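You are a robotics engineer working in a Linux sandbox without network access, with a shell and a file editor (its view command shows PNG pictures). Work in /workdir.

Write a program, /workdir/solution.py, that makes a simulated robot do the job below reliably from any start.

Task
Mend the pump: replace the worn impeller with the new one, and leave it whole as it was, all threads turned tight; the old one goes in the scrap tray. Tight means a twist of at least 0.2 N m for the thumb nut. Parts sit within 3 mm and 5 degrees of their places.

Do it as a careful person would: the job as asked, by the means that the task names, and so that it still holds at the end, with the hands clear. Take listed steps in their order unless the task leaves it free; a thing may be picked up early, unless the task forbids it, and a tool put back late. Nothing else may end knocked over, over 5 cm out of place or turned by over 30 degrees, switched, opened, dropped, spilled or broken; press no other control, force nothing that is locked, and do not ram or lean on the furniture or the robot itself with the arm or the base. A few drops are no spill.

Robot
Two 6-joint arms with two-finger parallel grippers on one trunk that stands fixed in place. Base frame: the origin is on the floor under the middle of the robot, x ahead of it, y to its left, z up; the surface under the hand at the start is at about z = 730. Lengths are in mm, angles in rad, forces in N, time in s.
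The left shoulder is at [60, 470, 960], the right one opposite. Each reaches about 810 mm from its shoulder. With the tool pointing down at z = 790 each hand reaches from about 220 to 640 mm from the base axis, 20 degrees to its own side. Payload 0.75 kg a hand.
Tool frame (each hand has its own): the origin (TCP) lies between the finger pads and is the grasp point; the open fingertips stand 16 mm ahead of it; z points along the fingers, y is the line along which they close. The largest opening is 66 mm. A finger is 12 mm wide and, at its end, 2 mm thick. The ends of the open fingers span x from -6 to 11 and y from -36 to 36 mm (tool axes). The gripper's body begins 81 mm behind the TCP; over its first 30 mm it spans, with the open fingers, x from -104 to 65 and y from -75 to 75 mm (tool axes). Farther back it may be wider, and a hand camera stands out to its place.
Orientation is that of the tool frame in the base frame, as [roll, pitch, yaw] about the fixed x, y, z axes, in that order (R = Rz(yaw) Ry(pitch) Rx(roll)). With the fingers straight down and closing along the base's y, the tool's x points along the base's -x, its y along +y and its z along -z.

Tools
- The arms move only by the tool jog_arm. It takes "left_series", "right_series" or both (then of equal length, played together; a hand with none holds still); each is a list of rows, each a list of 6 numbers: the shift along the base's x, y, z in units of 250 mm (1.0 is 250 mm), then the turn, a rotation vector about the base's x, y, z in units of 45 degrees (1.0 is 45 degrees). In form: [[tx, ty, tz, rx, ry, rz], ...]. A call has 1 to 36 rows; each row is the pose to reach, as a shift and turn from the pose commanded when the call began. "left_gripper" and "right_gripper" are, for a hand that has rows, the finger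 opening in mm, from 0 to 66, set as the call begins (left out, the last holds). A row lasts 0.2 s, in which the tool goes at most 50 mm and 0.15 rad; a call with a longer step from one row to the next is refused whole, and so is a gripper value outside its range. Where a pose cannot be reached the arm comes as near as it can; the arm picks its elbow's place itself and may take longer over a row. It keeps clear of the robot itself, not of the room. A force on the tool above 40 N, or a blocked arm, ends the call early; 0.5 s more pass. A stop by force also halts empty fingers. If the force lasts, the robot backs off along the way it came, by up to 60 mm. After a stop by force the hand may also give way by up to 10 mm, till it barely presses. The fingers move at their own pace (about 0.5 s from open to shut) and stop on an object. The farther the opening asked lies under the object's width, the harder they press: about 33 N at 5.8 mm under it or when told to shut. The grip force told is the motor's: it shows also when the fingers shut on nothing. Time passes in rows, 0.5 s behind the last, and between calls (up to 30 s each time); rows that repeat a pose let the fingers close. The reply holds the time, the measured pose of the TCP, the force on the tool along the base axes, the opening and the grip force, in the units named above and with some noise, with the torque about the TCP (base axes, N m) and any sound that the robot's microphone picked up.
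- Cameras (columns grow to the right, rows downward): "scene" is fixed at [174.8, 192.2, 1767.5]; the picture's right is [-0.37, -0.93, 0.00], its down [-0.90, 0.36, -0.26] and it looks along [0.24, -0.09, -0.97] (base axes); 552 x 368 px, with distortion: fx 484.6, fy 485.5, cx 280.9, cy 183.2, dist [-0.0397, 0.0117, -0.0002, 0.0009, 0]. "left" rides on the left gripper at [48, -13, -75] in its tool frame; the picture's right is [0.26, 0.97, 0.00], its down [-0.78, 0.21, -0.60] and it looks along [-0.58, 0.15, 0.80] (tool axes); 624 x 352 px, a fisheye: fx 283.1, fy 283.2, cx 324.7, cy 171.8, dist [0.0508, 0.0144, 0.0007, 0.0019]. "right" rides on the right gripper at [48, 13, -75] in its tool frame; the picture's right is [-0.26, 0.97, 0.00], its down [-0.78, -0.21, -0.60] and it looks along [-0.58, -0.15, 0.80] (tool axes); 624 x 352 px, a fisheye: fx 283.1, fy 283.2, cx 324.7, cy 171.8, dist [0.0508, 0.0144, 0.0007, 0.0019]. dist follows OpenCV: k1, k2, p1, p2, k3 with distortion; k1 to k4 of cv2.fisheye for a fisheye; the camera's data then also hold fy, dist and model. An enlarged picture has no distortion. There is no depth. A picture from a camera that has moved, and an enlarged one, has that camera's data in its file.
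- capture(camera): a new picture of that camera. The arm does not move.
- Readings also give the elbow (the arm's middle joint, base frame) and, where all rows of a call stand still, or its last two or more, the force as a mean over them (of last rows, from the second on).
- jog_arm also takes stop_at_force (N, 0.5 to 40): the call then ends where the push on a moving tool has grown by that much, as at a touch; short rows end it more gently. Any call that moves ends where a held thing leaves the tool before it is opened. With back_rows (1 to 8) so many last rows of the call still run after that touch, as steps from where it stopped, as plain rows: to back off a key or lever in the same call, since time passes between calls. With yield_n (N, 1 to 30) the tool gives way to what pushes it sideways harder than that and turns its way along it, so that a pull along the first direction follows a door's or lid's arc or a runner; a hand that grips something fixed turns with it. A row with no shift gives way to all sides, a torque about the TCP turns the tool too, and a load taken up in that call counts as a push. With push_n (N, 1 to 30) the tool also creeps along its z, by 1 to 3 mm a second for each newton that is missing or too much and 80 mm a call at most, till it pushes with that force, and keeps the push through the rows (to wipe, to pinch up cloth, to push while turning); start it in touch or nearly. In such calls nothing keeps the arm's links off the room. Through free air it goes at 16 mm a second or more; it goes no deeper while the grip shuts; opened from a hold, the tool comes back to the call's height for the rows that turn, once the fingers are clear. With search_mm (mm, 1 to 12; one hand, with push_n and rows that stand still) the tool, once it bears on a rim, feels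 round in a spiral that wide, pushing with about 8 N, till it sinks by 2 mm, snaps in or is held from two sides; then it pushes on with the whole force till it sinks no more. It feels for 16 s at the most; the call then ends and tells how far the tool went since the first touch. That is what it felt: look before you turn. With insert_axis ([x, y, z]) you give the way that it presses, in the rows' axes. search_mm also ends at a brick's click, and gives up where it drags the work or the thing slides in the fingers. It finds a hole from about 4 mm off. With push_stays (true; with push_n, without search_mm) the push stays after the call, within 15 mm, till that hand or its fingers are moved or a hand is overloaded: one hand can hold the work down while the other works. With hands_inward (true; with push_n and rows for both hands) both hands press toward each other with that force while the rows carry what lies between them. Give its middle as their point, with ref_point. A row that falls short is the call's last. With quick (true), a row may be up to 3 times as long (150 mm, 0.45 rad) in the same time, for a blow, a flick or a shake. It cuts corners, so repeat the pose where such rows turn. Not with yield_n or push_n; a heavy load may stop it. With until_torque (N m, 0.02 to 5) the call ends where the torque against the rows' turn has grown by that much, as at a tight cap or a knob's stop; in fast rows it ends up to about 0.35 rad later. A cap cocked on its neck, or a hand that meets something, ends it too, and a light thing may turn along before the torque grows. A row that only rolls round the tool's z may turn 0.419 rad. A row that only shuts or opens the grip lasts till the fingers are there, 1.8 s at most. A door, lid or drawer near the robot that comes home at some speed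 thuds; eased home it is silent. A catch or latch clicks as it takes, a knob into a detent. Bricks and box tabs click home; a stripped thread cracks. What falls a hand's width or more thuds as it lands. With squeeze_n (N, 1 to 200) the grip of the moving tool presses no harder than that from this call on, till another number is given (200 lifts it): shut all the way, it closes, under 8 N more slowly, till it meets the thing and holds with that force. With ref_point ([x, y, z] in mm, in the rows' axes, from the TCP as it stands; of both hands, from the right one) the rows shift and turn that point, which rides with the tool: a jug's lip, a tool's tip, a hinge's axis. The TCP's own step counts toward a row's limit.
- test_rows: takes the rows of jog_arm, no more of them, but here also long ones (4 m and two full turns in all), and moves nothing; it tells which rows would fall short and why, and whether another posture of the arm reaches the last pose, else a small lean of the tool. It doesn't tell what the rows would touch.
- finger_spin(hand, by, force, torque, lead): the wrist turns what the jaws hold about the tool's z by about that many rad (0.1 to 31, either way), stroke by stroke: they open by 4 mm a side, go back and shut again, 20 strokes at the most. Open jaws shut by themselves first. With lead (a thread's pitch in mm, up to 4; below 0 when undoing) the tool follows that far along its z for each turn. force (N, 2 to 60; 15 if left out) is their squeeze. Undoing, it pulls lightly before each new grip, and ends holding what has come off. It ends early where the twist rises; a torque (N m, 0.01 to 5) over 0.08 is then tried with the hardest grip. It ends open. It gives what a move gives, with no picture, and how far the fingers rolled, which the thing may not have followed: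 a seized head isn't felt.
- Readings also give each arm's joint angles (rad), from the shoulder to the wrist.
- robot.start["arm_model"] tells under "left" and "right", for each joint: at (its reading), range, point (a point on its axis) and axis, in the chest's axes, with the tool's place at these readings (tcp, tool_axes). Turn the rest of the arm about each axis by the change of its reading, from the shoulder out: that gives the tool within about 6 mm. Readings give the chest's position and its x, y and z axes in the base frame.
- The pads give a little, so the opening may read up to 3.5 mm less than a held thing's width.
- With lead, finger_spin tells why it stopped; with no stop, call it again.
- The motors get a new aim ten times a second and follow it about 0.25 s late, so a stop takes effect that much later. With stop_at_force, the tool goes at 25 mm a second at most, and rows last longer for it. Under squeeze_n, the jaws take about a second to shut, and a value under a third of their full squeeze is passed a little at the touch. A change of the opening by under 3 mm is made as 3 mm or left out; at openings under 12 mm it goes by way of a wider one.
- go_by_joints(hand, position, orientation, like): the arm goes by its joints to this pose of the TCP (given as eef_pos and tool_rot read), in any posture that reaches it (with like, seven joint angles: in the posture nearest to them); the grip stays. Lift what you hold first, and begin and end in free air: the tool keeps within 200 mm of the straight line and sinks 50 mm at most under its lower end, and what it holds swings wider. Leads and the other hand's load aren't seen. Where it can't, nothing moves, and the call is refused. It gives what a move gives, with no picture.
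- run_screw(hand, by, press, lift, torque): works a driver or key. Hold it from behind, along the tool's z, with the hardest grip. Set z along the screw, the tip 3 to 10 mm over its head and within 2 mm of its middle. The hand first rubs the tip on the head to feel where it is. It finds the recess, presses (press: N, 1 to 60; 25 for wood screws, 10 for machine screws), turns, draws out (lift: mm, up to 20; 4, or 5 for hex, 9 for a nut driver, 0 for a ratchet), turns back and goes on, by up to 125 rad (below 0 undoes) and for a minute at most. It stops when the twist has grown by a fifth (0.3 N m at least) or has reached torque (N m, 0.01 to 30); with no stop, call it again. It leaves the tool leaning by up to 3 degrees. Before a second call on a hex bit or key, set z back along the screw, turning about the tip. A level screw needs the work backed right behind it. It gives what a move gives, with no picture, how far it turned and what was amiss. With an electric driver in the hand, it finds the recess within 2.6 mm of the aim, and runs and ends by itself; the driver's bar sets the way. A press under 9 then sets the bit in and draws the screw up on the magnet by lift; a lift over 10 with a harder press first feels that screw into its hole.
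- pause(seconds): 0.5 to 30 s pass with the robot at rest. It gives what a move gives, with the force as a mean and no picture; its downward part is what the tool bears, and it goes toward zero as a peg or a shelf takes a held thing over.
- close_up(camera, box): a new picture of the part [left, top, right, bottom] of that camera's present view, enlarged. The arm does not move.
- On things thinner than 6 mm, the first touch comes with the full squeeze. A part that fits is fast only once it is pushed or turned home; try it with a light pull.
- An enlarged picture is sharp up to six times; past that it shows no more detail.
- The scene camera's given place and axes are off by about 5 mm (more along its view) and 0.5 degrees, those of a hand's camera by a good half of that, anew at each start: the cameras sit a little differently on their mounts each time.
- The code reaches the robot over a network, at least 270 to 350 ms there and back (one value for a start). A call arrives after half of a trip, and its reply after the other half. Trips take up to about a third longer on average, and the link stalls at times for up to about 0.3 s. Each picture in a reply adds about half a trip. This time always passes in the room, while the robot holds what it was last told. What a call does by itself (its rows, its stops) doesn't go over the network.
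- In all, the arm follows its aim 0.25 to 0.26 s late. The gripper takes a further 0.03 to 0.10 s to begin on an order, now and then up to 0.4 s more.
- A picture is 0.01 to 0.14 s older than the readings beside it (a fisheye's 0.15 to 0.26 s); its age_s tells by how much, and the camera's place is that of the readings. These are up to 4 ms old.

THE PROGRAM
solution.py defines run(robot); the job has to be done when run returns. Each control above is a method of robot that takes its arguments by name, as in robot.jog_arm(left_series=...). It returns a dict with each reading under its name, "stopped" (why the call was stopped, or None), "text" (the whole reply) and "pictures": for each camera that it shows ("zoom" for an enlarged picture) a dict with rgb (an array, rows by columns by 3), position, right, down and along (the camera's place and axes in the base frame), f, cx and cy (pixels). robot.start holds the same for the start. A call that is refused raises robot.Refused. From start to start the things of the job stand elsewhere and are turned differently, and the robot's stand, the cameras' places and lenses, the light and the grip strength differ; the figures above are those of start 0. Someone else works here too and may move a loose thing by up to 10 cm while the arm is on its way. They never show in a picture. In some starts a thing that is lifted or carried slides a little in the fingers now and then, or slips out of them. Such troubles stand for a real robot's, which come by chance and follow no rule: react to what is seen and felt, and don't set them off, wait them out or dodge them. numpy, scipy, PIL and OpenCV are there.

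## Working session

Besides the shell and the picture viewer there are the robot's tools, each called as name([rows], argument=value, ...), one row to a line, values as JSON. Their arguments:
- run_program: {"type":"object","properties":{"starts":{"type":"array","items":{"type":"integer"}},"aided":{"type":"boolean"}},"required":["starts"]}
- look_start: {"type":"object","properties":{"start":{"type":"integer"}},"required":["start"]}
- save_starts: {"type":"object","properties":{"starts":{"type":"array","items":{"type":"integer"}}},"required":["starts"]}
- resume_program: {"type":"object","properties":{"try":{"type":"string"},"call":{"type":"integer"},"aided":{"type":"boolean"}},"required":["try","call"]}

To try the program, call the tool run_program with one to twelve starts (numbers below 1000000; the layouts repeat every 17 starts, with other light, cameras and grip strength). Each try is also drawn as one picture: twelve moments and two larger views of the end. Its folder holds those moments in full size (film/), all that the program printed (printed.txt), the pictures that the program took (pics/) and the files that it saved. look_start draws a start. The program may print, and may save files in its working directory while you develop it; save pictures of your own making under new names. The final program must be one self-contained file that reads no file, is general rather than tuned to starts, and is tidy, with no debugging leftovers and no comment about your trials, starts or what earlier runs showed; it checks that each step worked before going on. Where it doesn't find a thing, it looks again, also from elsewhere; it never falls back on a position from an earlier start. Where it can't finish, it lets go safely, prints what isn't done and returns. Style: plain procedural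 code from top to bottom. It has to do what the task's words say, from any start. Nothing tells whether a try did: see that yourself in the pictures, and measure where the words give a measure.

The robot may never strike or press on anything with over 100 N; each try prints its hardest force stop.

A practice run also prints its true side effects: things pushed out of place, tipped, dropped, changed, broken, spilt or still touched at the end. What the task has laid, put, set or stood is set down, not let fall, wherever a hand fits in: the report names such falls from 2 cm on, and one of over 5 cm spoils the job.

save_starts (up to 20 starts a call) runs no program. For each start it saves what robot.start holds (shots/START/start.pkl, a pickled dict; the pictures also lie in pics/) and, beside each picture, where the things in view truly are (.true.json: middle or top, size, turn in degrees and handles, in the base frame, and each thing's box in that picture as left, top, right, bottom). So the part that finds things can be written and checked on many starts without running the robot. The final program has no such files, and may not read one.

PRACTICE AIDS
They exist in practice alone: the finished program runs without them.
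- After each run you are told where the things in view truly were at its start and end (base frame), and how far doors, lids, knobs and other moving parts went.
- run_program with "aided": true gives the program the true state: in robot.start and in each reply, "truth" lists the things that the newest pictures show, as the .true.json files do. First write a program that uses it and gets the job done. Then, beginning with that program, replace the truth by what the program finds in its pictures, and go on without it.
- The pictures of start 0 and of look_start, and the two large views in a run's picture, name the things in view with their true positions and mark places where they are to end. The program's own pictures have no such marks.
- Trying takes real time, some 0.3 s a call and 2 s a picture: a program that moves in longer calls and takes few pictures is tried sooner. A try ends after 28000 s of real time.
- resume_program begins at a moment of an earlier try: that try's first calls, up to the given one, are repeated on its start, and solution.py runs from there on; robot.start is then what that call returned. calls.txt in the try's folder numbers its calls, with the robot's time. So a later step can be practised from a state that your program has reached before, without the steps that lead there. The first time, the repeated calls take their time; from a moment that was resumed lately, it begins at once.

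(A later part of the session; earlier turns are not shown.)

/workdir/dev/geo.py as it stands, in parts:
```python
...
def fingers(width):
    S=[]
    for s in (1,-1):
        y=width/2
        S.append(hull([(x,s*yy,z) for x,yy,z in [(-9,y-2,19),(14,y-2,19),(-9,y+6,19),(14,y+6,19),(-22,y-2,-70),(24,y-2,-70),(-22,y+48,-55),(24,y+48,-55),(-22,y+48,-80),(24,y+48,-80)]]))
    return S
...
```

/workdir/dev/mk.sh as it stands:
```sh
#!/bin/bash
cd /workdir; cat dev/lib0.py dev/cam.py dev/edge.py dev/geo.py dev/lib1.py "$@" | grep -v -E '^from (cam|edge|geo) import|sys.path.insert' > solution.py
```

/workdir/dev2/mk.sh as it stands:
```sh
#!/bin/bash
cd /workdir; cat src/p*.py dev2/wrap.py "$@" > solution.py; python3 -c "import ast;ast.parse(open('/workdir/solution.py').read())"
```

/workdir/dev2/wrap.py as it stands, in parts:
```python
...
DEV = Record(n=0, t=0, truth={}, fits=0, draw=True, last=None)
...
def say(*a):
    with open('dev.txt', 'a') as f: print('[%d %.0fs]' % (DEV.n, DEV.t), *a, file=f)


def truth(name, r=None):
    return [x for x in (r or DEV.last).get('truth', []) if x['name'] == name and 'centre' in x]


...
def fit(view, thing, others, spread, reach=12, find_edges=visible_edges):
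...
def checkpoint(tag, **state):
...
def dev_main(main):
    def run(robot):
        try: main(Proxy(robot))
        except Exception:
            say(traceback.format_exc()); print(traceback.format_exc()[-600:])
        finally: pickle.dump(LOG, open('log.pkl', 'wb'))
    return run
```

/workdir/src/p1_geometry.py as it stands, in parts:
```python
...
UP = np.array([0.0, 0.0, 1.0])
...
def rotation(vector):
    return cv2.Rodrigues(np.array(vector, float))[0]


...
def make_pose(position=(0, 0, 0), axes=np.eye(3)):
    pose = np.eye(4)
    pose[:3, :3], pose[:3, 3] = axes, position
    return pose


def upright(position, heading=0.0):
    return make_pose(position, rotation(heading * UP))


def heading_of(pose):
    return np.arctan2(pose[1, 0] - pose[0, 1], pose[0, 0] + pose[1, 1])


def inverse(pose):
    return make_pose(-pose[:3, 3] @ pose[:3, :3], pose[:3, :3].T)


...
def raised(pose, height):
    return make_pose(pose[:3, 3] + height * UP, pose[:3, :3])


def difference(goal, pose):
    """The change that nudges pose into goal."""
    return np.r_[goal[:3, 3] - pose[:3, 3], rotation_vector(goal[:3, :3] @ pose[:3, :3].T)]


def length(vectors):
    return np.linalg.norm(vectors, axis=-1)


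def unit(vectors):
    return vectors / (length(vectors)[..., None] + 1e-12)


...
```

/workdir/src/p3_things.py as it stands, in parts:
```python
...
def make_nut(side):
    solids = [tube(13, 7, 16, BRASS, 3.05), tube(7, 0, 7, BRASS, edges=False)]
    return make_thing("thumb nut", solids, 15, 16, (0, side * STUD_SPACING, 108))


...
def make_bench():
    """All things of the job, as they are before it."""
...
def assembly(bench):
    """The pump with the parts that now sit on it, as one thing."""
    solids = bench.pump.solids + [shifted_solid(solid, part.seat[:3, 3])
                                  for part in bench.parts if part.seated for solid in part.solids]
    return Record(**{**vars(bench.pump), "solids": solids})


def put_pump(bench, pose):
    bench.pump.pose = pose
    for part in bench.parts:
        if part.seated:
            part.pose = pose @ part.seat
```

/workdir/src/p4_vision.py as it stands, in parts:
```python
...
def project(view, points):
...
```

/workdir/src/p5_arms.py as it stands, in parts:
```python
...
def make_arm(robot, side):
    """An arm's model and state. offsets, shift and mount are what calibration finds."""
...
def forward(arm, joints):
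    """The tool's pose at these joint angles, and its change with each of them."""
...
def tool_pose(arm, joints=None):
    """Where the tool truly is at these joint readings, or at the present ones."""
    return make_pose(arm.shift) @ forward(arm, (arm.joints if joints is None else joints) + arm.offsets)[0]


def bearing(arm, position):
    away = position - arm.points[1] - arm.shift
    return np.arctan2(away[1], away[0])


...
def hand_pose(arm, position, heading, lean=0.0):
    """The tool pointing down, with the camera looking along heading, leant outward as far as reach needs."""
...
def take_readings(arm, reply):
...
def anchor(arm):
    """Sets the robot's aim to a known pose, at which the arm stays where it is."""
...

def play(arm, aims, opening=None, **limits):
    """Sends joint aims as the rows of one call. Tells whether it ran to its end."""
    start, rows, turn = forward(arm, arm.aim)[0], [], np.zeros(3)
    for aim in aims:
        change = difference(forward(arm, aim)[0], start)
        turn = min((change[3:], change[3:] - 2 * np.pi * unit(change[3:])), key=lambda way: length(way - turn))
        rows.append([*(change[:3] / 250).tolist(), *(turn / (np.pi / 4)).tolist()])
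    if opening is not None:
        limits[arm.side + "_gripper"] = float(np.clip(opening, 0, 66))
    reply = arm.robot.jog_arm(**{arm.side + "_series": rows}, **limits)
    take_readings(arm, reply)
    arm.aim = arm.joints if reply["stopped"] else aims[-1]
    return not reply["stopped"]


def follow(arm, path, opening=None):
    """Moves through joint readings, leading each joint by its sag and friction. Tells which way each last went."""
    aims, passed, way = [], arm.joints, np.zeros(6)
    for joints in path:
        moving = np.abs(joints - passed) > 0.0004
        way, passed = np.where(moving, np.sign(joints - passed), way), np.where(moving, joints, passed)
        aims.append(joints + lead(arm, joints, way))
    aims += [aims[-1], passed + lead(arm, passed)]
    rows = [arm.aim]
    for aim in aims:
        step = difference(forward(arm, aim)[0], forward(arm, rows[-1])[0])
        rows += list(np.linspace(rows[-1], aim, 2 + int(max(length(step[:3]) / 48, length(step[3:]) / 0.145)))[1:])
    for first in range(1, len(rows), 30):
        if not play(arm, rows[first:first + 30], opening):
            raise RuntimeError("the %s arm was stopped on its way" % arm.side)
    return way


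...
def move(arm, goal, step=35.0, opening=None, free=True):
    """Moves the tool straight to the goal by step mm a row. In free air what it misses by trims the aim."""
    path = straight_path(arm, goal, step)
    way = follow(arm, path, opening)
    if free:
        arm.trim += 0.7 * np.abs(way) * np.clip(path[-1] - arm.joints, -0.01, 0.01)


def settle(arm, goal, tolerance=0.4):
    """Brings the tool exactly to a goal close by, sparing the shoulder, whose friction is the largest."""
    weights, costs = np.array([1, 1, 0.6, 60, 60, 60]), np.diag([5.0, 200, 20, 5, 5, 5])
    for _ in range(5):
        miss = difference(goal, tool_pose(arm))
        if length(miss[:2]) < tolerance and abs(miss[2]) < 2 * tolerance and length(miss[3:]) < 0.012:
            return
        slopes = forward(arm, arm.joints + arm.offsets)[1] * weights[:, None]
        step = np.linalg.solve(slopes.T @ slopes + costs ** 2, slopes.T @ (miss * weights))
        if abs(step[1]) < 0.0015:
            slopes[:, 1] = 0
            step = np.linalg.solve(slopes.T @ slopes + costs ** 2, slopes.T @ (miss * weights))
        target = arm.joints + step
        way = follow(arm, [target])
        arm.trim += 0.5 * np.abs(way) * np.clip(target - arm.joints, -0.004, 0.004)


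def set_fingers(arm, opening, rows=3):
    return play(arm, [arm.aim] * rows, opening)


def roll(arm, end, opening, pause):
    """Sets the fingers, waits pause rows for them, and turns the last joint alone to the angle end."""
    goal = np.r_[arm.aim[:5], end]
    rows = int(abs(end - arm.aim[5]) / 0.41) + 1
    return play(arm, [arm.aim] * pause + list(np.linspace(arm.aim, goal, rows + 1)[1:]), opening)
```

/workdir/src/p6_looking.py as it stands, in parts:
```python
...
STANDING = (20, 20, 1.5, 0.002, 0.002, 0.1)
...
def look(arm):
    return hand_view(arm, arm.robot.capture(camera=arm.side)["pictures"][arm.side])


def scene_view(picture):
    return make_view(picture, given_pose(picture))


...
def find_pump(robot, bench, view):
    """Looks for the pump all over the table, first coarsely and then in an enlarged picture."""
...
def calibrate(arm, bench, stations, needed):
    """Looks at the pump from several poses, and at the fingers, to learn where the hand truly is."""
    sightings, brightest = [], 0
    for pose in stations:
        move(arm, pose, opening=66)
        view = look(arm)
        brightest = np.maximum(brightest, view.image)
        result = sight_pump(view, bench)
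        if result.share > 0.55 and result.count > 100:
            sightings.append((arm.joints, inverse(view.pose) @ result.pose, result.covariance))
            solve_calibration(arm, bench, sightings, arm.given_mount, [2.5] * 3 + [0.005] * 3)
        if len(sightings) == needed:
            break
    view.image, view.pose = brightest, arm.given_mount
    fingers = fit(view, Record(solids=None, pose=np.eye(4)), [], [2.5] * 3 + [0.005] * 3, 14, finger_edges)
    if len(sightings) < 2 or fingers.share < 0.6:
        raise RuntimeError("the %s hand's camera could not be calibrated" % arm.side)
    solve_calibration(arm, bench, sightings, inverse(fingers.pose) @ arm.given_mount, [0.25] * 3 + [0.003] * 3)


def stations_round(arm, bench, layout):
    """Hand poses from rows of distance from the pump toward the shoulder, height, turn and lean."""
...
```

View /workdir/v.png

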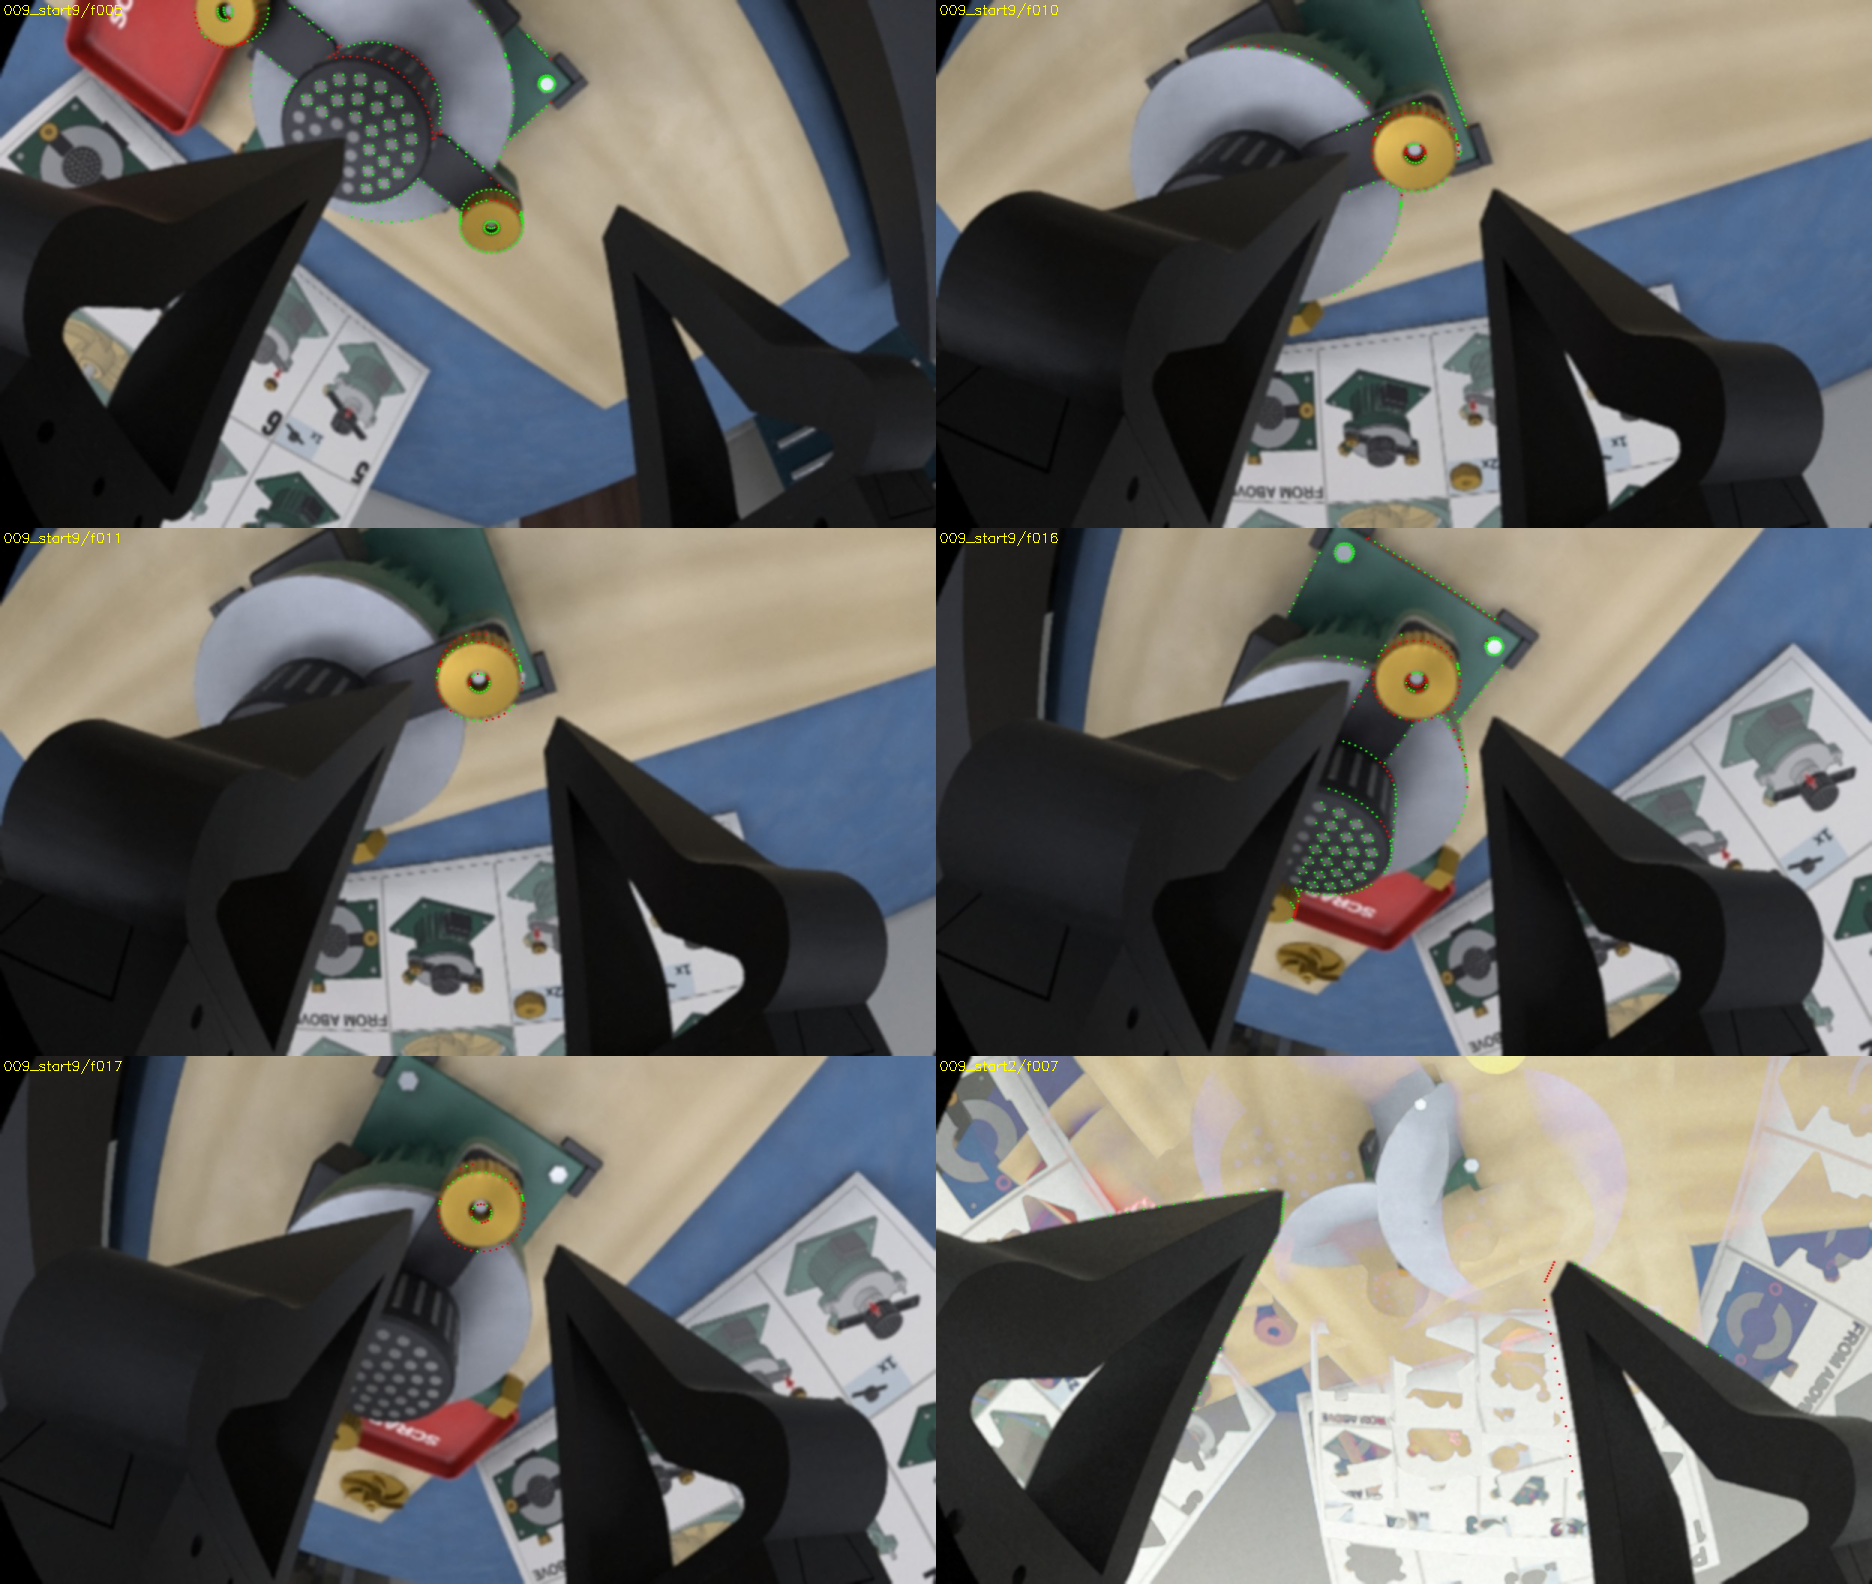

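```bash
cd /workdir; python3 - <<'EOF'
import re
p='src/p5_arms.py'; s=open(p).read()
a=s.index('def play('); b=s.index('def follow(')
s=s[:a]+'''def send(arm, changes, aim, opening=None):
    """One call whose rows are these changes of pose, and which ends at the aim. Tells whether it ran to its end."""
    orders = {arm.side + "_series": (np.array(changes) / ([250] * 3 + [np.pi / 4] * 3)).tolist()}
    if opening is not None:
        orders[arm.side + "_gripper"] = float(np.clip(opening, 0, 66))
    reply = arm.robot.jog_arm(**orders)
    take_readings(arm, reply)
    arm.aim = arm.joints if reply["stopped"] else aim
    return not reply["stopped"]


def play(arm, aims, opening=None):
    start, changes, turn = forward(arm, arm.aim)[0], [], np.zeros(3)
    for aim in aims:
        change = difference(forward(arm, aim)[0], start)
        turn = min((change[3:], change[3:] - 2 * np.pi * unit(change[3:])), key=lambda way: length(way - turn))
        changes.append(np.r_[change[:3], turn])
    return send(arm, changes, aims[-1], opening)


'''+s[b:]
a=s.index('def set_fingers(')
s=s[:a]+'''def set_fingers(arm, opening, rows=3):
    return send(arm, np.zeros((rows, 6)), arm.aim, opening)


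def roll(arm, end, opening, pause):
    """Sets the fingers, waits pause rows for them, and turns the last joint alone to the angle end."""
    angle = end - arm.aim[5]
    axis = -arm.sign * forward(arm, arm.aim)[0][:3, 2]
    shares = np.r_[np.zeros(pause), np.linspace(0, 1, int(abs(angle) / 0.41) + 2)[1:]]
    return send(arm, np.outer(shares, np.r_[0, 0, 0, angle * axis]), np.r_[arm.aim[:5], end], opening)


'''
s=s.replace('arm.trim += 0.7 * np.abs(way)','arm.trim += 0.2 * np.abs(way)').replace('arm.trim += 0.5 * np.abs(way)','arm.trim += 0.2 * np.abs(way)').replace('tolerance=0.4','tolerance=0.6').replace('for _ in range(5):\n        miss','for _ in range(4):\n        miss')
open(p,'w').write(s)
p='src/p6_looking.py'; s=open(p).read()
s=s.replace('''    fingers = fit(view, Record(solids=None, pose=np.eye(4)), [], [2.5] * 3 + [0.005] * 3, 14, finger_edges)
    if len(sightings) < 2 or fingers.share < 0.6:''','''    fingers = max((fit(view, Record(solids=None, pose=make_pose(depth * UP)), [], [4] * 3 + [0.005] * 3, 20, finger_edges)
                   for depth in (0, -3, 3, -6, 6)), key=lambda result: result.share)
    if len(sightings) < 2 or fingers.share < 0.75:''')
open(p,'w').write(s)
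EOF
cat > dev2/x3.py <<'EOF'

def zoom_at(arm, view, point, size=110):
    m = project(view, point); c = np.clip(m - size / 2, 0, np.array(view.image.shape[1::-1]) - size).astype(int).tolist()
    return arm.robot.close_up(camera=arm.side, box=c + [e + size for e in c])

def main(robot):
    bench = make_bench(); left, right = make_arm(robot, 'left'), make_arm(robot, 'right')
    ok = find_pump(robot, bench, scene_view(robot.start['pictures']['scene']))
    anchor(left); anchor(right)
    calibrate(left, bench, stations_round(left, bench, [(90, 250, 0, 0.1), (40, 200, 1.3, 0), (40, 200, -1.3, 0), (140, 190, 0, 0.4), (50, 190, 0.5, 0), (60, 220, -0.5, 0)]), 4)
    say('calib', np.degrees(left.offsets), left.shift, difference(left.mount, left.given_mount) * [1, 1, 1, 57.3, 57.3, 57.3])
    checkpoint('cal', bench=bench, left=left, right=right)
    nut = bench.nuts[0]; p = nut.pose[:3, 3] + [0, 0, 70]
    move(left, hand_pose(left, p, -1.4), opening=33)
    v = look(left); r = fit(v, assembly(bench), [bench.ground], STANDING); put_pump(bench, upright(r.pose[:3, 3], heading_of(r.pose)))
    zoom_at(left, v, nut.pose[:3, 3] + [0, 0, 12])
    g = hand_pose(left, nut.pose[:3, 3] + [0, 0, 22.5], -1.4); move(left, raised(g, 14), step=20); move(left, g, step=8); settle(left, g)
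    v = look(left); zoom_at(left, v, nut.pose[:3, 3] + [0, 0, 12], 130)
    def st(t): say(t, 'pos', tool_pose(left)[:3, 3] - nut.pose[:3, 3], 'j6 %.2f' % left.joints[5], 'F', left.force, 'T', left.torque, 'w', left.width, left.squeeze)
    roll(left, -2.85, None, 0); st('back')
    for k in range(14):
        ok = roll(left, 2.85, 0 if k == 0 else 22, 3); st('undo%d' % k)
        if not ok: break
        ok = roll(left, -2.85, 33, 2); st('back')
        v = look(left); tr = truth('thumb nut'); say('   ', [(t['centre'], t['yaw'], t['tilt']) for t in tr])
        r = fit(v, nut, [bench.ground, bench.pump, bench.cover, bench.strainer], (1, 1, 5, .002, .002, .002))
        checkpoint('s%d' % k, bench=bench, left=left, right=right)
        tr = max(tr, key=lambda t: t['centre'][1])
        if tr['tilt'] > 10 or tr['centre'][2] < 850: break
        g2 = hand_pose(left, nut.pose[:3, 3] + [0, 0, 22.5 + tr['centre'][2] - 858], bearing(left, p) - 2.85 - left.offsets[5] * 0)
        g2 = make_pose(g2[:3, 3], tool_pose(left)[:3, :3]); settle(left, g2, 1.0)
run = dev_main(main)
EOF
dev2/mk.sh dev2/x3.py
```

```text
(no output)
```

run_program(starts=[0,4], aided=true)

```text
start 0: the program ran to its end; ended at 198 s after 81 calls; force stops 0; side effects: none; picture: runs/011_start0/film.png
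truly, at the start (base frame, mm): new impeller middle [466.0, 67.0, 753.0], turned -152.0 degrees; pump cover middle [429.0, 230.0, 852.0], turned -90.0 degrees; inlet strainer middle [429.0, 230.0, 863.0], turned -90.0 degrees; thumb nut middle [429.0, 296.0, 858.0], turned -90.0 degrees; thumb nut middle [429.0, 164.0, 858.0], turned -90.0 degrees; scrap tray top [339.0, -40.0, 746.0], turned -90.0 degrees; scrap tray middle [339.0, -40.0, 754.0], turned -90.0 degrees; coolant pump middle [436.0, 230.0, 802.0], turned -90.0 degrees; pump board middle [409.0, 230.0, 742.0], turned -90.0 degrees
truly, at the end (base frame, mm): new impeller middle [466.0, 67.0, 753.0], turned -152.0 degrees; pump cover middle [429.0, 230.0, 852.0], turned -90.0 degrees; inlet strainer middle [429.0, 230.0, 863.0], turned -90.0 degrees; thumb nut middle [429.0, 296.0, 864.0], turned 154.0 degrees; thumb nut middle [429.0, 164.0, 858.0], turned -90.0 degrees; scrap tray top [339.0, -40.0, 746.0], turned -90.0 degrees; coolant pump middle [436.0, 230.0, 802.0], turned -90.0 degrees; pump board middle [409.0, 230.0, 742.0], turned -90.0 degrees; scrap tray middle [339.0, -40.0, 754.0], turned -90.0 degrees; leaflet middle [736.0, 255.0, 863.0], turned -80.0 degrees

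start 4: the program ran to its end; ended at 182 s after 72 calls; force stops 0; side effects: none; picture: runs/011_start4/film.png
truly, at the start (base frame, mm): new impeller middle [446.0, -21.0, 753.0], turned -179.0 degrees; pump cover middle [429.0, 130.0, 852.0], turned -90.0 degrees; inlet strainer middle [429.0, 130.0, 863.0], turned -90.0 degrees; thumb nut middle [429.0, 196.0, 858.0], turned -90.0 degrees; thumb nut middle [429.0, 64.0, 858.0], turned -90.0 degrees; scrap tray top [339.0, -140.0, 746.0], turned -90.0 degrees; coolant pump middle [436.0, 130.0, 802.0], turned -90.0 degrees; pump board middle [409.0, 130.0, 742.0], turned -90.0 degrees; scrap tray middle [339.0, -140.0, 754.0], turned -90.0 degrees
truly, at the end (base frame, mm): new impeller middle [446.0, -21.0, 753.0], turned -179.0 degrees; pump cover middle [429.0, 130.0, 852.0], turned -90.0 degrees; inlet strainer middle [429.0, 130.0, 863.0], turned -90.0 degrees; thumb nut middle [429.0, 196.0, 864.0], turned 151.0 degrees; thumb nut middle [429.0, 64.0, 858.0], turned -90.0 degrees; scrap tray top [339.0, -140.0, 746.0], turned -90.0 degrees; coolant pump middle [436.0, 130.0, 802.0], turned -90.0 degrees; pump board middle [409.0, 130.0, 742.0], turned -90.0 degrees; leaflet middle [714.0, 31.0, 863.0], turned -87.0 degrees; scrap tray middle [339.0, -140.0, 754.0], turned -90.0 degrees
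```

```bash
cd /workdir; for s in 0 4; do sed 's/  */ /g' runs/011_start$s/dev.txt | grep -v CHECK | tail -n +15 | cut -c1-150 | head -$((s==0?85:30)); done
```

```text
[11 25s] calib [-0. -0.1 -0.01 -0.22 0.64 -2.09] [ 7.94 2.01 -0.23] [ 0.33 -0.41 -1.6 -0.09 -0.1 -0.01]
[12 30s] move left (435.4 298.0 920.0 | h -80.2 tilt 0.0 0.0) miss [ 1.18 -0.56 0.08 -0.13 -0.3 -0.03] F [-3. 1.2 -1.6] w 33.0 0.1 trim [-0.05 1.83 -0
[13 30s] fit 11 pump share 0.76 n 371 (435.3 232.2 742.2 | h -0.1 tilt 0.0 -0.0) moved [-0.06 0.17 0.24 0. 0.04 -0.04]
[15 33s] move left (435.4 298.2 886.7 | h -80.2 tilt 0.0 0.0) miss [-0.57 0.37 -0.86 0.04 0.02 -0.01] F [ 4. -1.4 0.3] w 33.0 0.0 trim [-0.05 1.78 0.4
[16 34s] move left (435.4 298.2 872.7 | h -80.2 tilt 0.0 0.0) miss [-0.89 0.49 -0.05 0.12 0.21 -0. ] F [ 0.8 -0.9 0.4] w 33.0 0.0 trim [-0.05 1.7 0.66
[18 38s] settle 2 miss [-0.49 0.19 0.04 0.03 0.07 -0. ]
[21 41s] back pos [ 0.19 -0.39 22.66] j6 -2.84 F [0. 0.7 0.7] T [-0.04 0.01 0.03] w 33.0 0.0
[22 45s] undo0 pos [ 0.09 -0.39 23.46] j6 2.84 F [ 1.1 -0.2 2.1] T [-0.07 0.2 -0.04] w 24.4 32.6
[23 49s] back pos [ 1.19 0.41 23.56] j6 -2.84 F [ 2.4 -1. 0.4] T [ 0.05 0.12 -0.04] w 33.3 0.1
[24 49s] [([429.0, 296.0, 859.0], -123.0, 0), ([429.0, 164.0, 858.0], -90.0, 0)]
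[24 49s] fit 12 thumb nut share 0.81 n 66 (435.4 298.0 850.1 | h -0.1 tilt -0.0 0.0) moved [ 0.02 -0.21 -0.16 -0. -0. 0. ]
[26 53s] settle 2 miss [ 0.21 -0.01 0.24 -0.18 -0.44 -0.02]
[27 57s] undo1 pos [-0.01 0.11 24.16] j6 2.84 F [-0.9 1.6 6.2] T [ 0.04 0.14 -0.06] w 25.1 15.8
[28 62s] back pos [ 0.49 -0.49 24.25] j6 -2.84 F [-0.4 -0.5 -0.5] T [-0.07 -0.12 0. ] w 33.0 0.0
[29 62s] [([429.0, 296.0, 860.0], -156.0, 0), ([429.0, 164.0, 858.0], -90.0, 0)]
[29 62s] fit 13 thumb nut share 0.74 n 62 (435.5 297.8 850.9 | h -0.1 tilt 0.0 -0.0) moved [ 0.07 -0.41 0.64 0. 0. 0. ]
[30 64s] settle 1 miss [ 0.51 0.08 0.34 -0.31 -0.33 0.07]
[31 68s] undo2 pos [ 0.08 0.41 25.06] j6 2.84 F [-1.6 0. 6. ] T [0.04 0. 0. ] w 25.1 16.0
[32 72s] back pos [ 0.79 -0.88 24.96] j6 -2.83 F [ 0.4 -0.3 1.8] T [ 0.1 0.15 -0.02] w 33.0 0.2
[33 72s] [([429.0, 296.0, 861.0], 170.0, 0), ([429.0, 164.0, 858.0], -90.0, 0)]
[33 72s] fit 14 thumb nut share 0.75 n 64 (435.4 297.7 851.6 | h -0.1 tilt -0.0 -0.0) moved [-0.03 -0.44 1.4 0. -0. 0. ]
[37 79s] settle 4 miss [-0.09 0.68 0.34 -0.27 -0.28 0.17]
[38 83s] undo3 pos [ 0.48 -0.19 25.96] j6 2.84 F [0. 0.3 2.7] T [ 0.05 0.11 -0.02] w 25.1 19.1
[39 87s] back pos [ 1.48 -0.69 26.15] j6 -2.85 F [ 1.7 -0.1 0.6] T [ 0.04 0.06 -0.01] w 33.0 0.0
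[40 87s] [([429.0, 296.0, 862.0], 136.0, 0), ([429.0, 164.0, 858.0], -90.0, 0)]
[40 87s] fit 15 thumb nut share 0.74 n 61 (435.1 297.9 852.5 | h -0.1 tilt -0.0 -0.0) moved [-0.27 -0.22 2.29 0. -0. 0. ]
[41 89s] settle 1 miss [-0.68 -0.21 0.34 -0.33 -0.38 0.05]
[42 94s] undo4 pos [ 0.58 -0.29 26.86] j6 2.83 F [ 0.5 -1.1 1.2] T [ 0.02 -0.11 -0.04] w 25.1 16.3
[43 98s] back pos [ 0.78 -0.79 27.05] j6 -2.84 F [ 0.6 -1.9 -0.8] T [ 0.05 -0.01 -0.01] w 33.0 0.1
[44 98s] [([429.0, 296.0, 862.0], 101.0, 0), ([429.0, 164.0, 858.0], -90.0, 0)]
[44 98s] fit 16 thumb nut share 0.70 n 60 (435.5 297.7 853.4 | h -0.1 tilt -0.0 -0.0) moved [ 0.09 -0.45 3.13 0. -0. -0. ]
[45 100s] settle 1 miss [ 0.32 -0.71 0.34 -0.28 -0.27 -0.01]
[46 104s] undo5 pos [ 0.18 0.21 26.96] j6 2.83 F [-2.6 0.1 1.8] T [ 0.01 -0.3 -0.03] w 24.8 14.5
[47 109s] back pos [ 0.48 0.11 27.26] j6 -2.84 F [ 0.4 -1.1 -0.4] T [ 0.04 0.02 -0.03] w 32.7 0.0
[48 109s] [([429.0, 296.0, 863.0], 62.0, 0), ([429.0, 164.0, 858.0], -90.0, 0)]
[48 109s] fit 17 thumb nut share 0.76 n 65 (435.4 297.6 854.1 | h -0.1 tilt -0.0 0.0) moved [-0.06 -0.59 3.83 -0. -0. 0. ]
[48 109s] settle 0 miss [-0.6 0.71 0.75 0. 0. 0. ]
[49 114s] undo6 pos [ 0.77 0. 27.75] j6 2.83 F [ 1.6 -1.8 2.1] T [ 0.06 0.08 -0.02] w 24.8 12.4
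[50 118s] back pos [ 0.67 0.81 27.55] j6 -2.84 F [ 2.2 -0.7 0.1] T [0.04 0.04 0.02] w 32.7 0.1
[51 118s] [([430.0, 296.0, 864.0], 28.0, 0), ([429.0, 164.0, 858.0], -90.0, 0)]
[51 118s] fit 18 thumb nut share 0.69 n 53 (435.6 297.6 854.9 | h -0.1 tilt -0.0 -0.0) moved [ 0.16 -0.6 4.69 0. -0. -0. ]
[51 118s] settle 0 miss [-0.78 -0.47 1.07 0. 0. 0. ]
[52 124s] undo7 pos [ 0.17 -0.1 27.55] j6 2.84 F [-0.1 0.4 0. ] T [ 0.02 -0.02 -0.05] w 24.8 12.3
[53 128s] back pos [ 0.68 0.31 27.85] j6 -2.84 F [-0.1 0. 1.1] T [0.08 0.1 0. ] w 32.7 0.1
[54 128s] [([429.0, 296.0, 864.0], -2.0, 0), ([429.0, 164.0, 858.0], -90.0, 0)]
[54 128s] fit 19 thumb nut share 0.76 n 62 (434.9 298.1 854.9 | h -0.1 tilt -0.0 0.0) moved [-0.56 -0.04 4.61 -0. -0. 0. ]
[54 128s] settle 0 miss [-0.9 0.01 0.64 0. 0. 0. ]
[55 133s] undo8 pos [ 1.07 -0.49 28.04] j6 2.84 F [ 1. -0.5 1.4] T [0.01 0.06 0.02] w 24.8 16.2
[56 137s] back pos [ 2.07 -0.09 27.94] j6 -2.84 F [-0.1 -1. -0.4] T [-0.02 -0.07 -0.02] w 32.7 0.0
[57 137s] [([429.0, 296.0, 864.0], -35.0, 0), ([429.0, 164.0, 858.0], -90.0, 0)]
[57 137s] fit 20 thumb nut share 0.73 n 63 (435.7 298.0 855.0 | h -0.1 tilt -0.0 0.0) moved [ 0.27 -0.13 4.74 -0. -0. -0. ]
[61 144s] settle 4 miss [ 0.23 -0.21 0.24 -0.29 -0.65 0.03]
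[62 148s] undo9 pos [ 0.08 0.11 28.76] j6 2.84 F [ 1.5 -0.5 0.1] T [0.11 0.16 0.03] w 25.1 15.7
[63 153s] back pos [ 1.17 1.01 29.05] j6 -2.84 F [ 1. 0. -1.2] T [-0.02 -0.05 0. ] w 33.0 0.0
[64 153s] [([429.0, 296.0, 864.0], -69.0, 0), ([429.0, 164.0, 858.0], -90.0, 0)]
[64 153s] fit 21 thumb nut share 0.74 n 57 (435.7 297.6 854.8 | h -0.1 tilt 0.0 -0.0) moved [ 0.32 -0.55 4.57 0. 0. 0. ]
[65 155s] settle 1 miss [-0.27 -0.31 -0.06 -0.26 -0.21 -0.09]
[66 159s] undo10 pos [ 0.56 0.4 28.95] j6 2.84 F [-0.3 -0.8 1. ] T [0.06 0.16 0. ] w 25.1 16.5
[67 163s] back pos [ 1.27 1.31 29.15] j6 -2.84 F [ 1.4 -0.7 -0.9] T [ 0.04 -0.08 -0.06] w 33.3 0.0
[68 163s] [([430.0, 296.0, 864.0], -103.0, 0), ([429.0, 164.0, 858.0], -90.0, 0)]
[68 163s] fit 22 thumb nut share 0.74 n 58 (435.7 297.9 854.7 | h -0.1 tilt 0.0 -0.0) moved [ 0.24 -0.23 4.46 0. 0. 0. ]
[69 165s] settle 1 miss [-0.07 -0.91 0.55 -0.2 -0.1 0.22]
[70 170s] undo11 pos [ 0.17 -0.19 28.75] j6 2.83 F [ 0.1 -0.7 0.3] T [0.07 0.12 0. ] w 25.1 16.4
[71 174s] back pos [ 1.08 -0.19 29.04] j6 -2.84 F [ 0.7 -0.9 0. ] T [ 0.01 0.01 -0.04] w 33.3 0.0
[72 174s] [([429.0, 296.0, 864.0], -135.0, 0), ([429.0, 164.0, 858.0], -90.0, 0)]
[72 174s] fit 23 thumb nut share 0.77 n 66 (435.5 297.5 855.0 | h -0.1 tilt -0.0 -0.0) moved [ 0.08 -0.68 4.77 0. -0. 0. ]
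[73 176s] settle 1 miss [-0.28 -0.32 0.25 -0.3 -0.09 -0.02]
[74 181s] undo12 pos [ 0.37 0.01 28.55] j6 2.83 F [0.3 0. 0.1] T [ 0.13 0.1 -0.01] w 25.1 15.8
[75 185s] back pos [ 1.28 -1.28 29.14] j6 -2.84 F [ 3.1 -1.5 0.6] T [-0.01 0.12 -0.03] w 33.0 0.0
[76 185s] [([429.0, 296.0, 864.0], -169.0, 0), ([429.0, 164.0, 858.0], -90.0, 0)]
[76 185s] fit 24 thumb nut share 0.72 n 65 (435.3 297.7 854.7 | h -0.1 tilt -0.0 -0.0) moved [-0.08 -0.44 4.48 0. -0. -0. ]
[77 187s] settle 1 miss [-0.08 0.49 0.46 -0.32 -0.28 0.09]
[78 191s] undo13 pos [ 0.57 -0.3 28.54] j6 2.83 F [ 1.1 -1.6 1.2] T [0.07 0.05 0.02] w 24.8 16.2
[79 195s] back pos [ 0.48 -0.38 28.94] j6 -2.83 F [ 2.2 -1. -0.2] T [0.07 0.06 0.01] w 32.7 0.0
[80 195s] [([429.0, 296.0, 864.0], 154.0, 0), ([429.0, 164.0, 858.0], -90.0, 0)]
[80 195s] fit 25 thumb nut share 0.74 n 64 (435.5 297.7 854.9 | h -0.1 tilt 0.0 0.0) moved [ 0.13 -0.44 4.65 -0. 0. 0. ]
[81 198s] settle 1 miss [-0.38 0.28 -0.34 -0.16 -0.06 0.16]
[11 25s] calib [-0.33 0.12 -0.76 0.75 2.63 1.43] [10.09 -5.66 -1.09] [ 0.96 -0.21 0.41 -0.05 -0.1 0.01]
[12 29s] move left (434.6 190.6 920.0 | h -80.2 tilt 0.0 0.0) miss [ 1.19 0.47 -0.22 -0.1 -0.1 -0.16] F [ 0.6 -0.6 -0.2] w 33.0 0.0 trim [-0.63 1.57 -
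[13 29s] fit 11 pump share 0.79 n 391 (435.0 124.7 742.4 | h 0.4 tilt -0.0 -0.0) moved [-0.02 0.16 0.4 0.02 -0.03 0.01]
[15 32s] move left (434.6 190.7 886.9 | h -80.2 tilt 0.0 0.0) miss [-0.53 0.91 -0.07 -0.13 0.02 0. ] F [ 1.9 -0.9 -0.6] w 33.0 0.0 trim [-0.99 0.86 1.
[16 34s] move left (434.6 190.7 872.9 | h -80.2 tilt 0.0 0.0) miss [0.25 0.26 0.12 0.08 0.12 0.03] F [ 2.4 -2. 0.2] w 33.0 0.0 trim [-1.16 1.15 0.6 1.
[16 34s] settle 0 miss [0.25 0.26 0.12 0.08 0.12 0.03]
[19 37s] back pos [-0.76 -0.07 22.5 ] j6 -2.84 F [-2.4 1.7 -1.3] T [-0.06 -0.11 -0.02] w 33.0 0.1
[20 41s] undo0 pos [-0.08 0.32 23.62] j6 2.83 F [-1.8 1.6 5.7] T [ 0. -0.17 -0.01] w 24.3 33.3
[21 46s] back pos [ 0.63 -0.37 23.68] j6 -2.84 F [ 1.7 -1.6 0.3] T [0.1 0.03 0. ] w 33.4 0.1
[22 46s] [([429.0, 196.0, 859.0], -125.0, 0), ([429.0, 64.0, 858.0], -90.0, 0)]
[22 46s] fit 12 thumb nut share 0.80 n 66 (434.7 190.2 850.5 | h 0.4 tilt -0.0 -0.0) moved [ 0.12 -0.54 0.08 0. -0. -0. ]
[23 48s] settle 1 miss [-0.03 -0.54 -0.11 -0.17 -0.3 -0.02]
[24 52s] undo1 pos [ 0.22 -0.26 24.5 ] j6 2.84 F [-2.6 0.4 4.3] T [-0.08 -0.11 -0.02] w 24.6 13.2
[25 56s] back pos [ 0.83 -0.55 24.79] j6 -2.85 F [ 0.5 -0.6 0.9] T [0.08 0.06 0.01] w 32.6 0.1
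[26 56s] [([429.0, 196.0, 860.0], -158.0, 0), ([429.0, 64.0, 858.0], -90.0, 0)]
[26 56s] fit 13 thumb nut share 0.73 n 59 (434.8 190.5 851.5 | h 0.4 tilt -0.0 -0.0) moved [ 0.2 -0.18 1.13 0. -0. -0. ]
[26 56s] settle 0 miss [-0.94 -0.12 -0.17 0. 0. 0. ]
[27 61s] undo2 pos [ 0.42 -0.86 25.39] j6 2.83 F [ 0. -0.3 5.1] T [0.06 0.05 0.01] w 24.6 13.0
[28 66s] back pos [ 0.93 -0.44 25.16] j6 -2.84 F [-0.7 0.7 -0.3] T [-0.03 -0.08 -0.01] w 32.6 0.0
[29 66s] [([429.0, 196.0, 861.0], 168.0, 0), ([429.0, 64.0, 858.0], -90.0, 0)]
[29 66s] fit 14 thumb nut share 0.73 n 60 (434.9 190.3 852.4 | h 0.4 tilt -0.0 -0.0) moved [ 0.33 -0.39 2. 0. -0. -0. ]
[30 68s] settle 1 miss [-0.02 0.23 -0.1 0.01 -0.24 0.03]
[31 72s] undo3 pos [ 0.11 -0.32 26.42] j6 2.84 F [-1.1 -0.8 2.7] T [0.01 0.07 0.01] w 25.0 16.2
[32 76s] back pos [ 0.93 -0.41 26.08] j6 -2.83 F [ 0. -0.3 0. ] T [-0.05 -0.04 0.01] w 33.0 0.0
[33 76s] [([429.0, 196.0, 862.0], 134.0, 0), ([429.0, 64.0, 858.0], -90.0, 0)]
[33 76s] fit 15 thumb nut share 0.76 n 63 (434.9 190.5 853.2 | h 0.4 tilt -0.0 -0.0) moved [ 0.34 -0.21 2.83 0. -0. -0. ]
[34 78s] settle 1 miss [-0.12 -0.08 0.09 0.12 -0.27 -0.05]
[35 82s] undo4 pos [ 0.02 -0.58 27.22] j6 2.84 F [ 0.8 -0.7 0.6] T [-0.05 0.16 -0.03] w 25.3 16.1
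[36 87s] back pos [ 0.92 -0.57 28. ] j6 -2.83 F [ 1.2 -0.5 0.6] T [0.08 0.1 0. ] w 33.3 0.1
[37 87s] [([429.0, 196.0, 862.0], 99.0, 0), ([429.0, 64.0, 858.0], -90.0, 0)]
```

```bash
cd /workdir; cat > dev2/x4.py <<'EOF'

def zoom_at(arm, view, point, size=110):
    m = project(view, point); c = np.clip(m - size / 2, 0, np.array(view.image.shape[1::-1]) - size).astype(int).tolist()
    return arm.robot.close_up(camera=arm.side, box=c + [e + size for e in c])

def pinch_pose(arm, point, heading):
    pose = hand_pose(arm, point + 11 * UP, heading)
    return make_pose(point - 11 * pose[:3, 2], pose[:3, :3])

def st(left, t, ref=np.zeros(3)): say(t, 'pos', tool_pose(left)[:3, 3] - ref, 'j6 %.2f' % left.joints[5], 'F', left.force, 'T', left.torque, 'w', left.width, left.squeeze)
def tr(*names): say('   TRUTH', [(t['name'], t['centre'], t['size'], t['yaw'], t['tilt']) for t in DEV.last.get('truth', []) if 'centre' in t and (t['name'] in names or not names)])
def track(left, bench):
    v = look(left); r = fit(v, assembly(bench), [bench.ground], STANDING)
    if r.share > .5: put_pump(bench, upright(r.pose[:3, 3], heading_of(r.pose)))
    return v
def park(left, bench, part, xy, opening, zoom=130):
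    T = tool_pose(left); left.held, left.grasp = part, inverse(T) @ part.pose; part.seated = False
    move(left, raised(T, 12), step=4, free=False); st(left, 'lift'); move(left, raised(T, 55), step=20)
    v = look(left); tr(part.name); zoom_at(left, v, part.pose[:3, 3] + [0, 0, 8], zoom)
    dest = bench.pump.pose @ upright([*xy, 0], 0); dest[:3, :3] = rotation(UP * (heading_of(part.pose) - np.arctan2(-T[1, 0], -T[0, 0]))) 
    g = dest @ inverse(left.grasp)
    move(left, raised(g, T[2, 3] + 50 - g[2, 3])); move(left, raised(g, 10)); move(left, raised(g, -1), step=4, free=False); st(left, 'down', g[:3, 3])
    left.held = None; set_fingers(left, opening); part.pose = dest
    move(left, raised(g, 50), step=20); v = look(left); tr(part.name); zoom_at(left, v, part.pose[:3, 3] + [0, 0, 8], zoom)
    move(left, raised(g, 170))

def main(robot):
    bench = make_bench(); left, right = make_arm(robot, 'left'), make_arm(robot, 'right')
    ok = find_pump(robot, bench, scene_view(robot.start['pictures']['scene']))
    anchor(left); anchor(right)
    calibrate(left, bench, stations_round(left, bench, [(90, 250, 0, 0.1), (40, 200, 1.3, 0), (40, 200, -1.3, 0), (140, 190, 0, 0.4), (50, 190, 0.5, 0), (60, 220, -0.5, 0)]), 4)
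    say('calib', np.degrees(left.offsets), left.shift, difference(left.mount, left.given_mount) * [1, 1, 1, 57.3, 57.3, 57.3])
    checkpoint('cal', bench=bench, left=left, right=right)
    for nut, xy in zip(bench.nuts[::-1], [(-70, 180), (0, 180)]):
        p = nut.pose[:3, 3] + [0, 0, 60]; b = bearing(left, p)
        move(left, pinch_pose(left, p, b), opening=32)
        v = track(left, bench)
        g = pinch_pose(left, nut.pose[:3, 3] + [0, 0, 11.5], b); move(left, raised(g, 14), step=20); move(left, g, step=8); settle(left, g)
        mid = left.aim[5]
        for k in range(8):
            roll(left, -2.85, 32, 2); st(left, 'back', nut.pose[:3, 3])
            ok = roll(left, 2.85, 0 if k == 0 else 22, 3); st(left, 'undo%d' % k, nut.pose[:3, 3])
            if not ok: return
            if k % 2: look(left); tr('thumb nut')
        nut.pose = raised(nut.pose, 6)
        roll(left, mid, 32, 2); g = raised(g, 6); settle(left, g); set_fingers(left, 0); st(left, 'grip', nut.pose[:3, 3])
        park(left, bench, nut, xy, 36)
        checkpoint('nut%d' % xy[0], bench=bench, left=left, right=right)
    s = bench.strainer; move(left, pinch_pose(left, s.pose[:3, 3] + [0, 0, 70], 0), opening=66); v = track(left, bench)
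    g = pinch_pose(left, s.pose[:3, 3] + [0, 0, 20], 0); move(left, g, step=12); settle(left, g); set_fingers(left, 0); st(left, 'grip')
    park(left, bench, s, (-70, 290), 66, 300)
    checkpoint('strainer', bench=bench, left=left, right=right)
    for pose in stations_round(left, bench, [(40, 200, 0, 0), (130, 170, 0, 0.5)]):
        move(left, pose); v = look(left); tr(); zoom_at(left, v, bench.pump.pose[:3, 3] + [0, 0, 105], 280)
run = dev_main(main)
EOF
dev2/mk.sh dev2/x4.py
```

```text
(no output)
```

run_program(starts=[0,2], aided=true)

```text
start 0: the program ran to its end; ended at 289 s after 120 calls; force stops 0; side effects: none; picture: runs/012_start0/film.png
truly, at the start (base frame, mm): new impeller middle [466.0, 67.0, 753.0], turned -152.0 degrees; pump cover middle [429.0, 230.0, 852.0], turned -90.0 degrees; inlet strainer middle [429.0, 230.0, 863.0], turned -90.0 degrees; thumb nut middle [429.0, 296.0, 858.0], turned -90.0 degrees; thumb nut middle [429.0, 164.0, 858.0], turned -90.0 degrees; scrap tray top [339.0, -40.0, 746.0], turned -90.0 degrees; scrap tray middle [339.0, -40.0, 754.0], turned -90.0 degrees; coolant pump middle [436.0, 230.0, 802.0], turned -90.0 degrees; pump board middle [409.0, 230.0, 742.0], turned -90.0 degrees
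truly, at the end (base frame, mm): new impeller middle [466.0, 67.0, 753.0], turned -152.0 degrees; pump cover middle [429.0, 229.0, 852.0], turned -90.0 degrees; inlet strainer middle [362.0, 520.0, 759.0], turned -90.0 degrees; hub cap middle [429.0, 229.0, 849.0], turned -90.0 degrees; thumb nut middle [430.0, 409.0, 750.0], turned 19.0 degrees; thumb nut middle [359.0, 410.0, 750.0], turned 34.0 degrees; worn impeller middle [429.0, 229.0, 831.0], turned -90.0 degrees; scrap tray top [339.0, -40.0, 746.0], turned -90.0 degrees; coolant pump middle [436.0, 229.0, 802.0], turned -90.0 degrees; pump board middle [409.0, 230.0, 742.0], turned -90.0 degrees; scrap tray middle [339.0, -40.0, 754.0], turned -90.0 degrees; leaflet middle [736.0, 255.0, 863.0], turned -80.0 degrees

start 2: the program ran to its end; ended at 285 s after 120 calls; force stops 0; side effects: none; picture: runs/012_start2/film.png
truly, at the start (base frame, mm): new impeller middle [617.0, -195.0, 753.0], turned 136.0 degrees; pump cover middle [529.0, 130.0, 852.0], turned -90.0 degrees; inlet strainer middle [529.0, 130.0, 863.0], turned -90.0 degrees; thumb nut middle [529.0, 196.0, 858.0], turned -90.0 degrees; thumb nut middle [529.0, 64.0, 858.0], turned -90.0 degrees; scrap tray top [439.0, -140.0, 746.0], turned -90.0 degrees; scrap tray middle [439.0, -140.0, 754.0], turned -90.0 degrees; coolant pump middle [536.0, 130.0, 802.0], turned -90.0 degrees; pump board middle [509.0, 130.0, 742.0], turned -90.0 degrees
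truly, at the end (base frame, mm): new impeller middle [617.0, -195.0, 753.0], turned 136.0 degrees; pump cover middle [528.0, 131.0, 852.0], turned -90.0 degrees; inlet strainer middle [461.0, 423.0, 759.0], turned -90.0 degrees; hub cap middle [528.0, 131.0, 849.0], turned -90.0 degrees; thumb nut middle [530.0, 312.0, 750.0], turned 22.0 degrees; thumb nut middle [462.0, 357.0, 754.0], turned 93.0 degrees; scrap tray top [439.0, -140.0, 746.0], turned -90.0 degrees; coolant pump middle [535.0, 131.0, 802.0], turned -90.0 degrees; pump board middle [509.0, 130.0, 742.0], turned -90.0 degrees; scrap tray middle [439.0, -140.0, 754.0], turned -90.0 degrees; leaflet middle [838.0, 109.0, 863.0], turned -99.0 degrees
```

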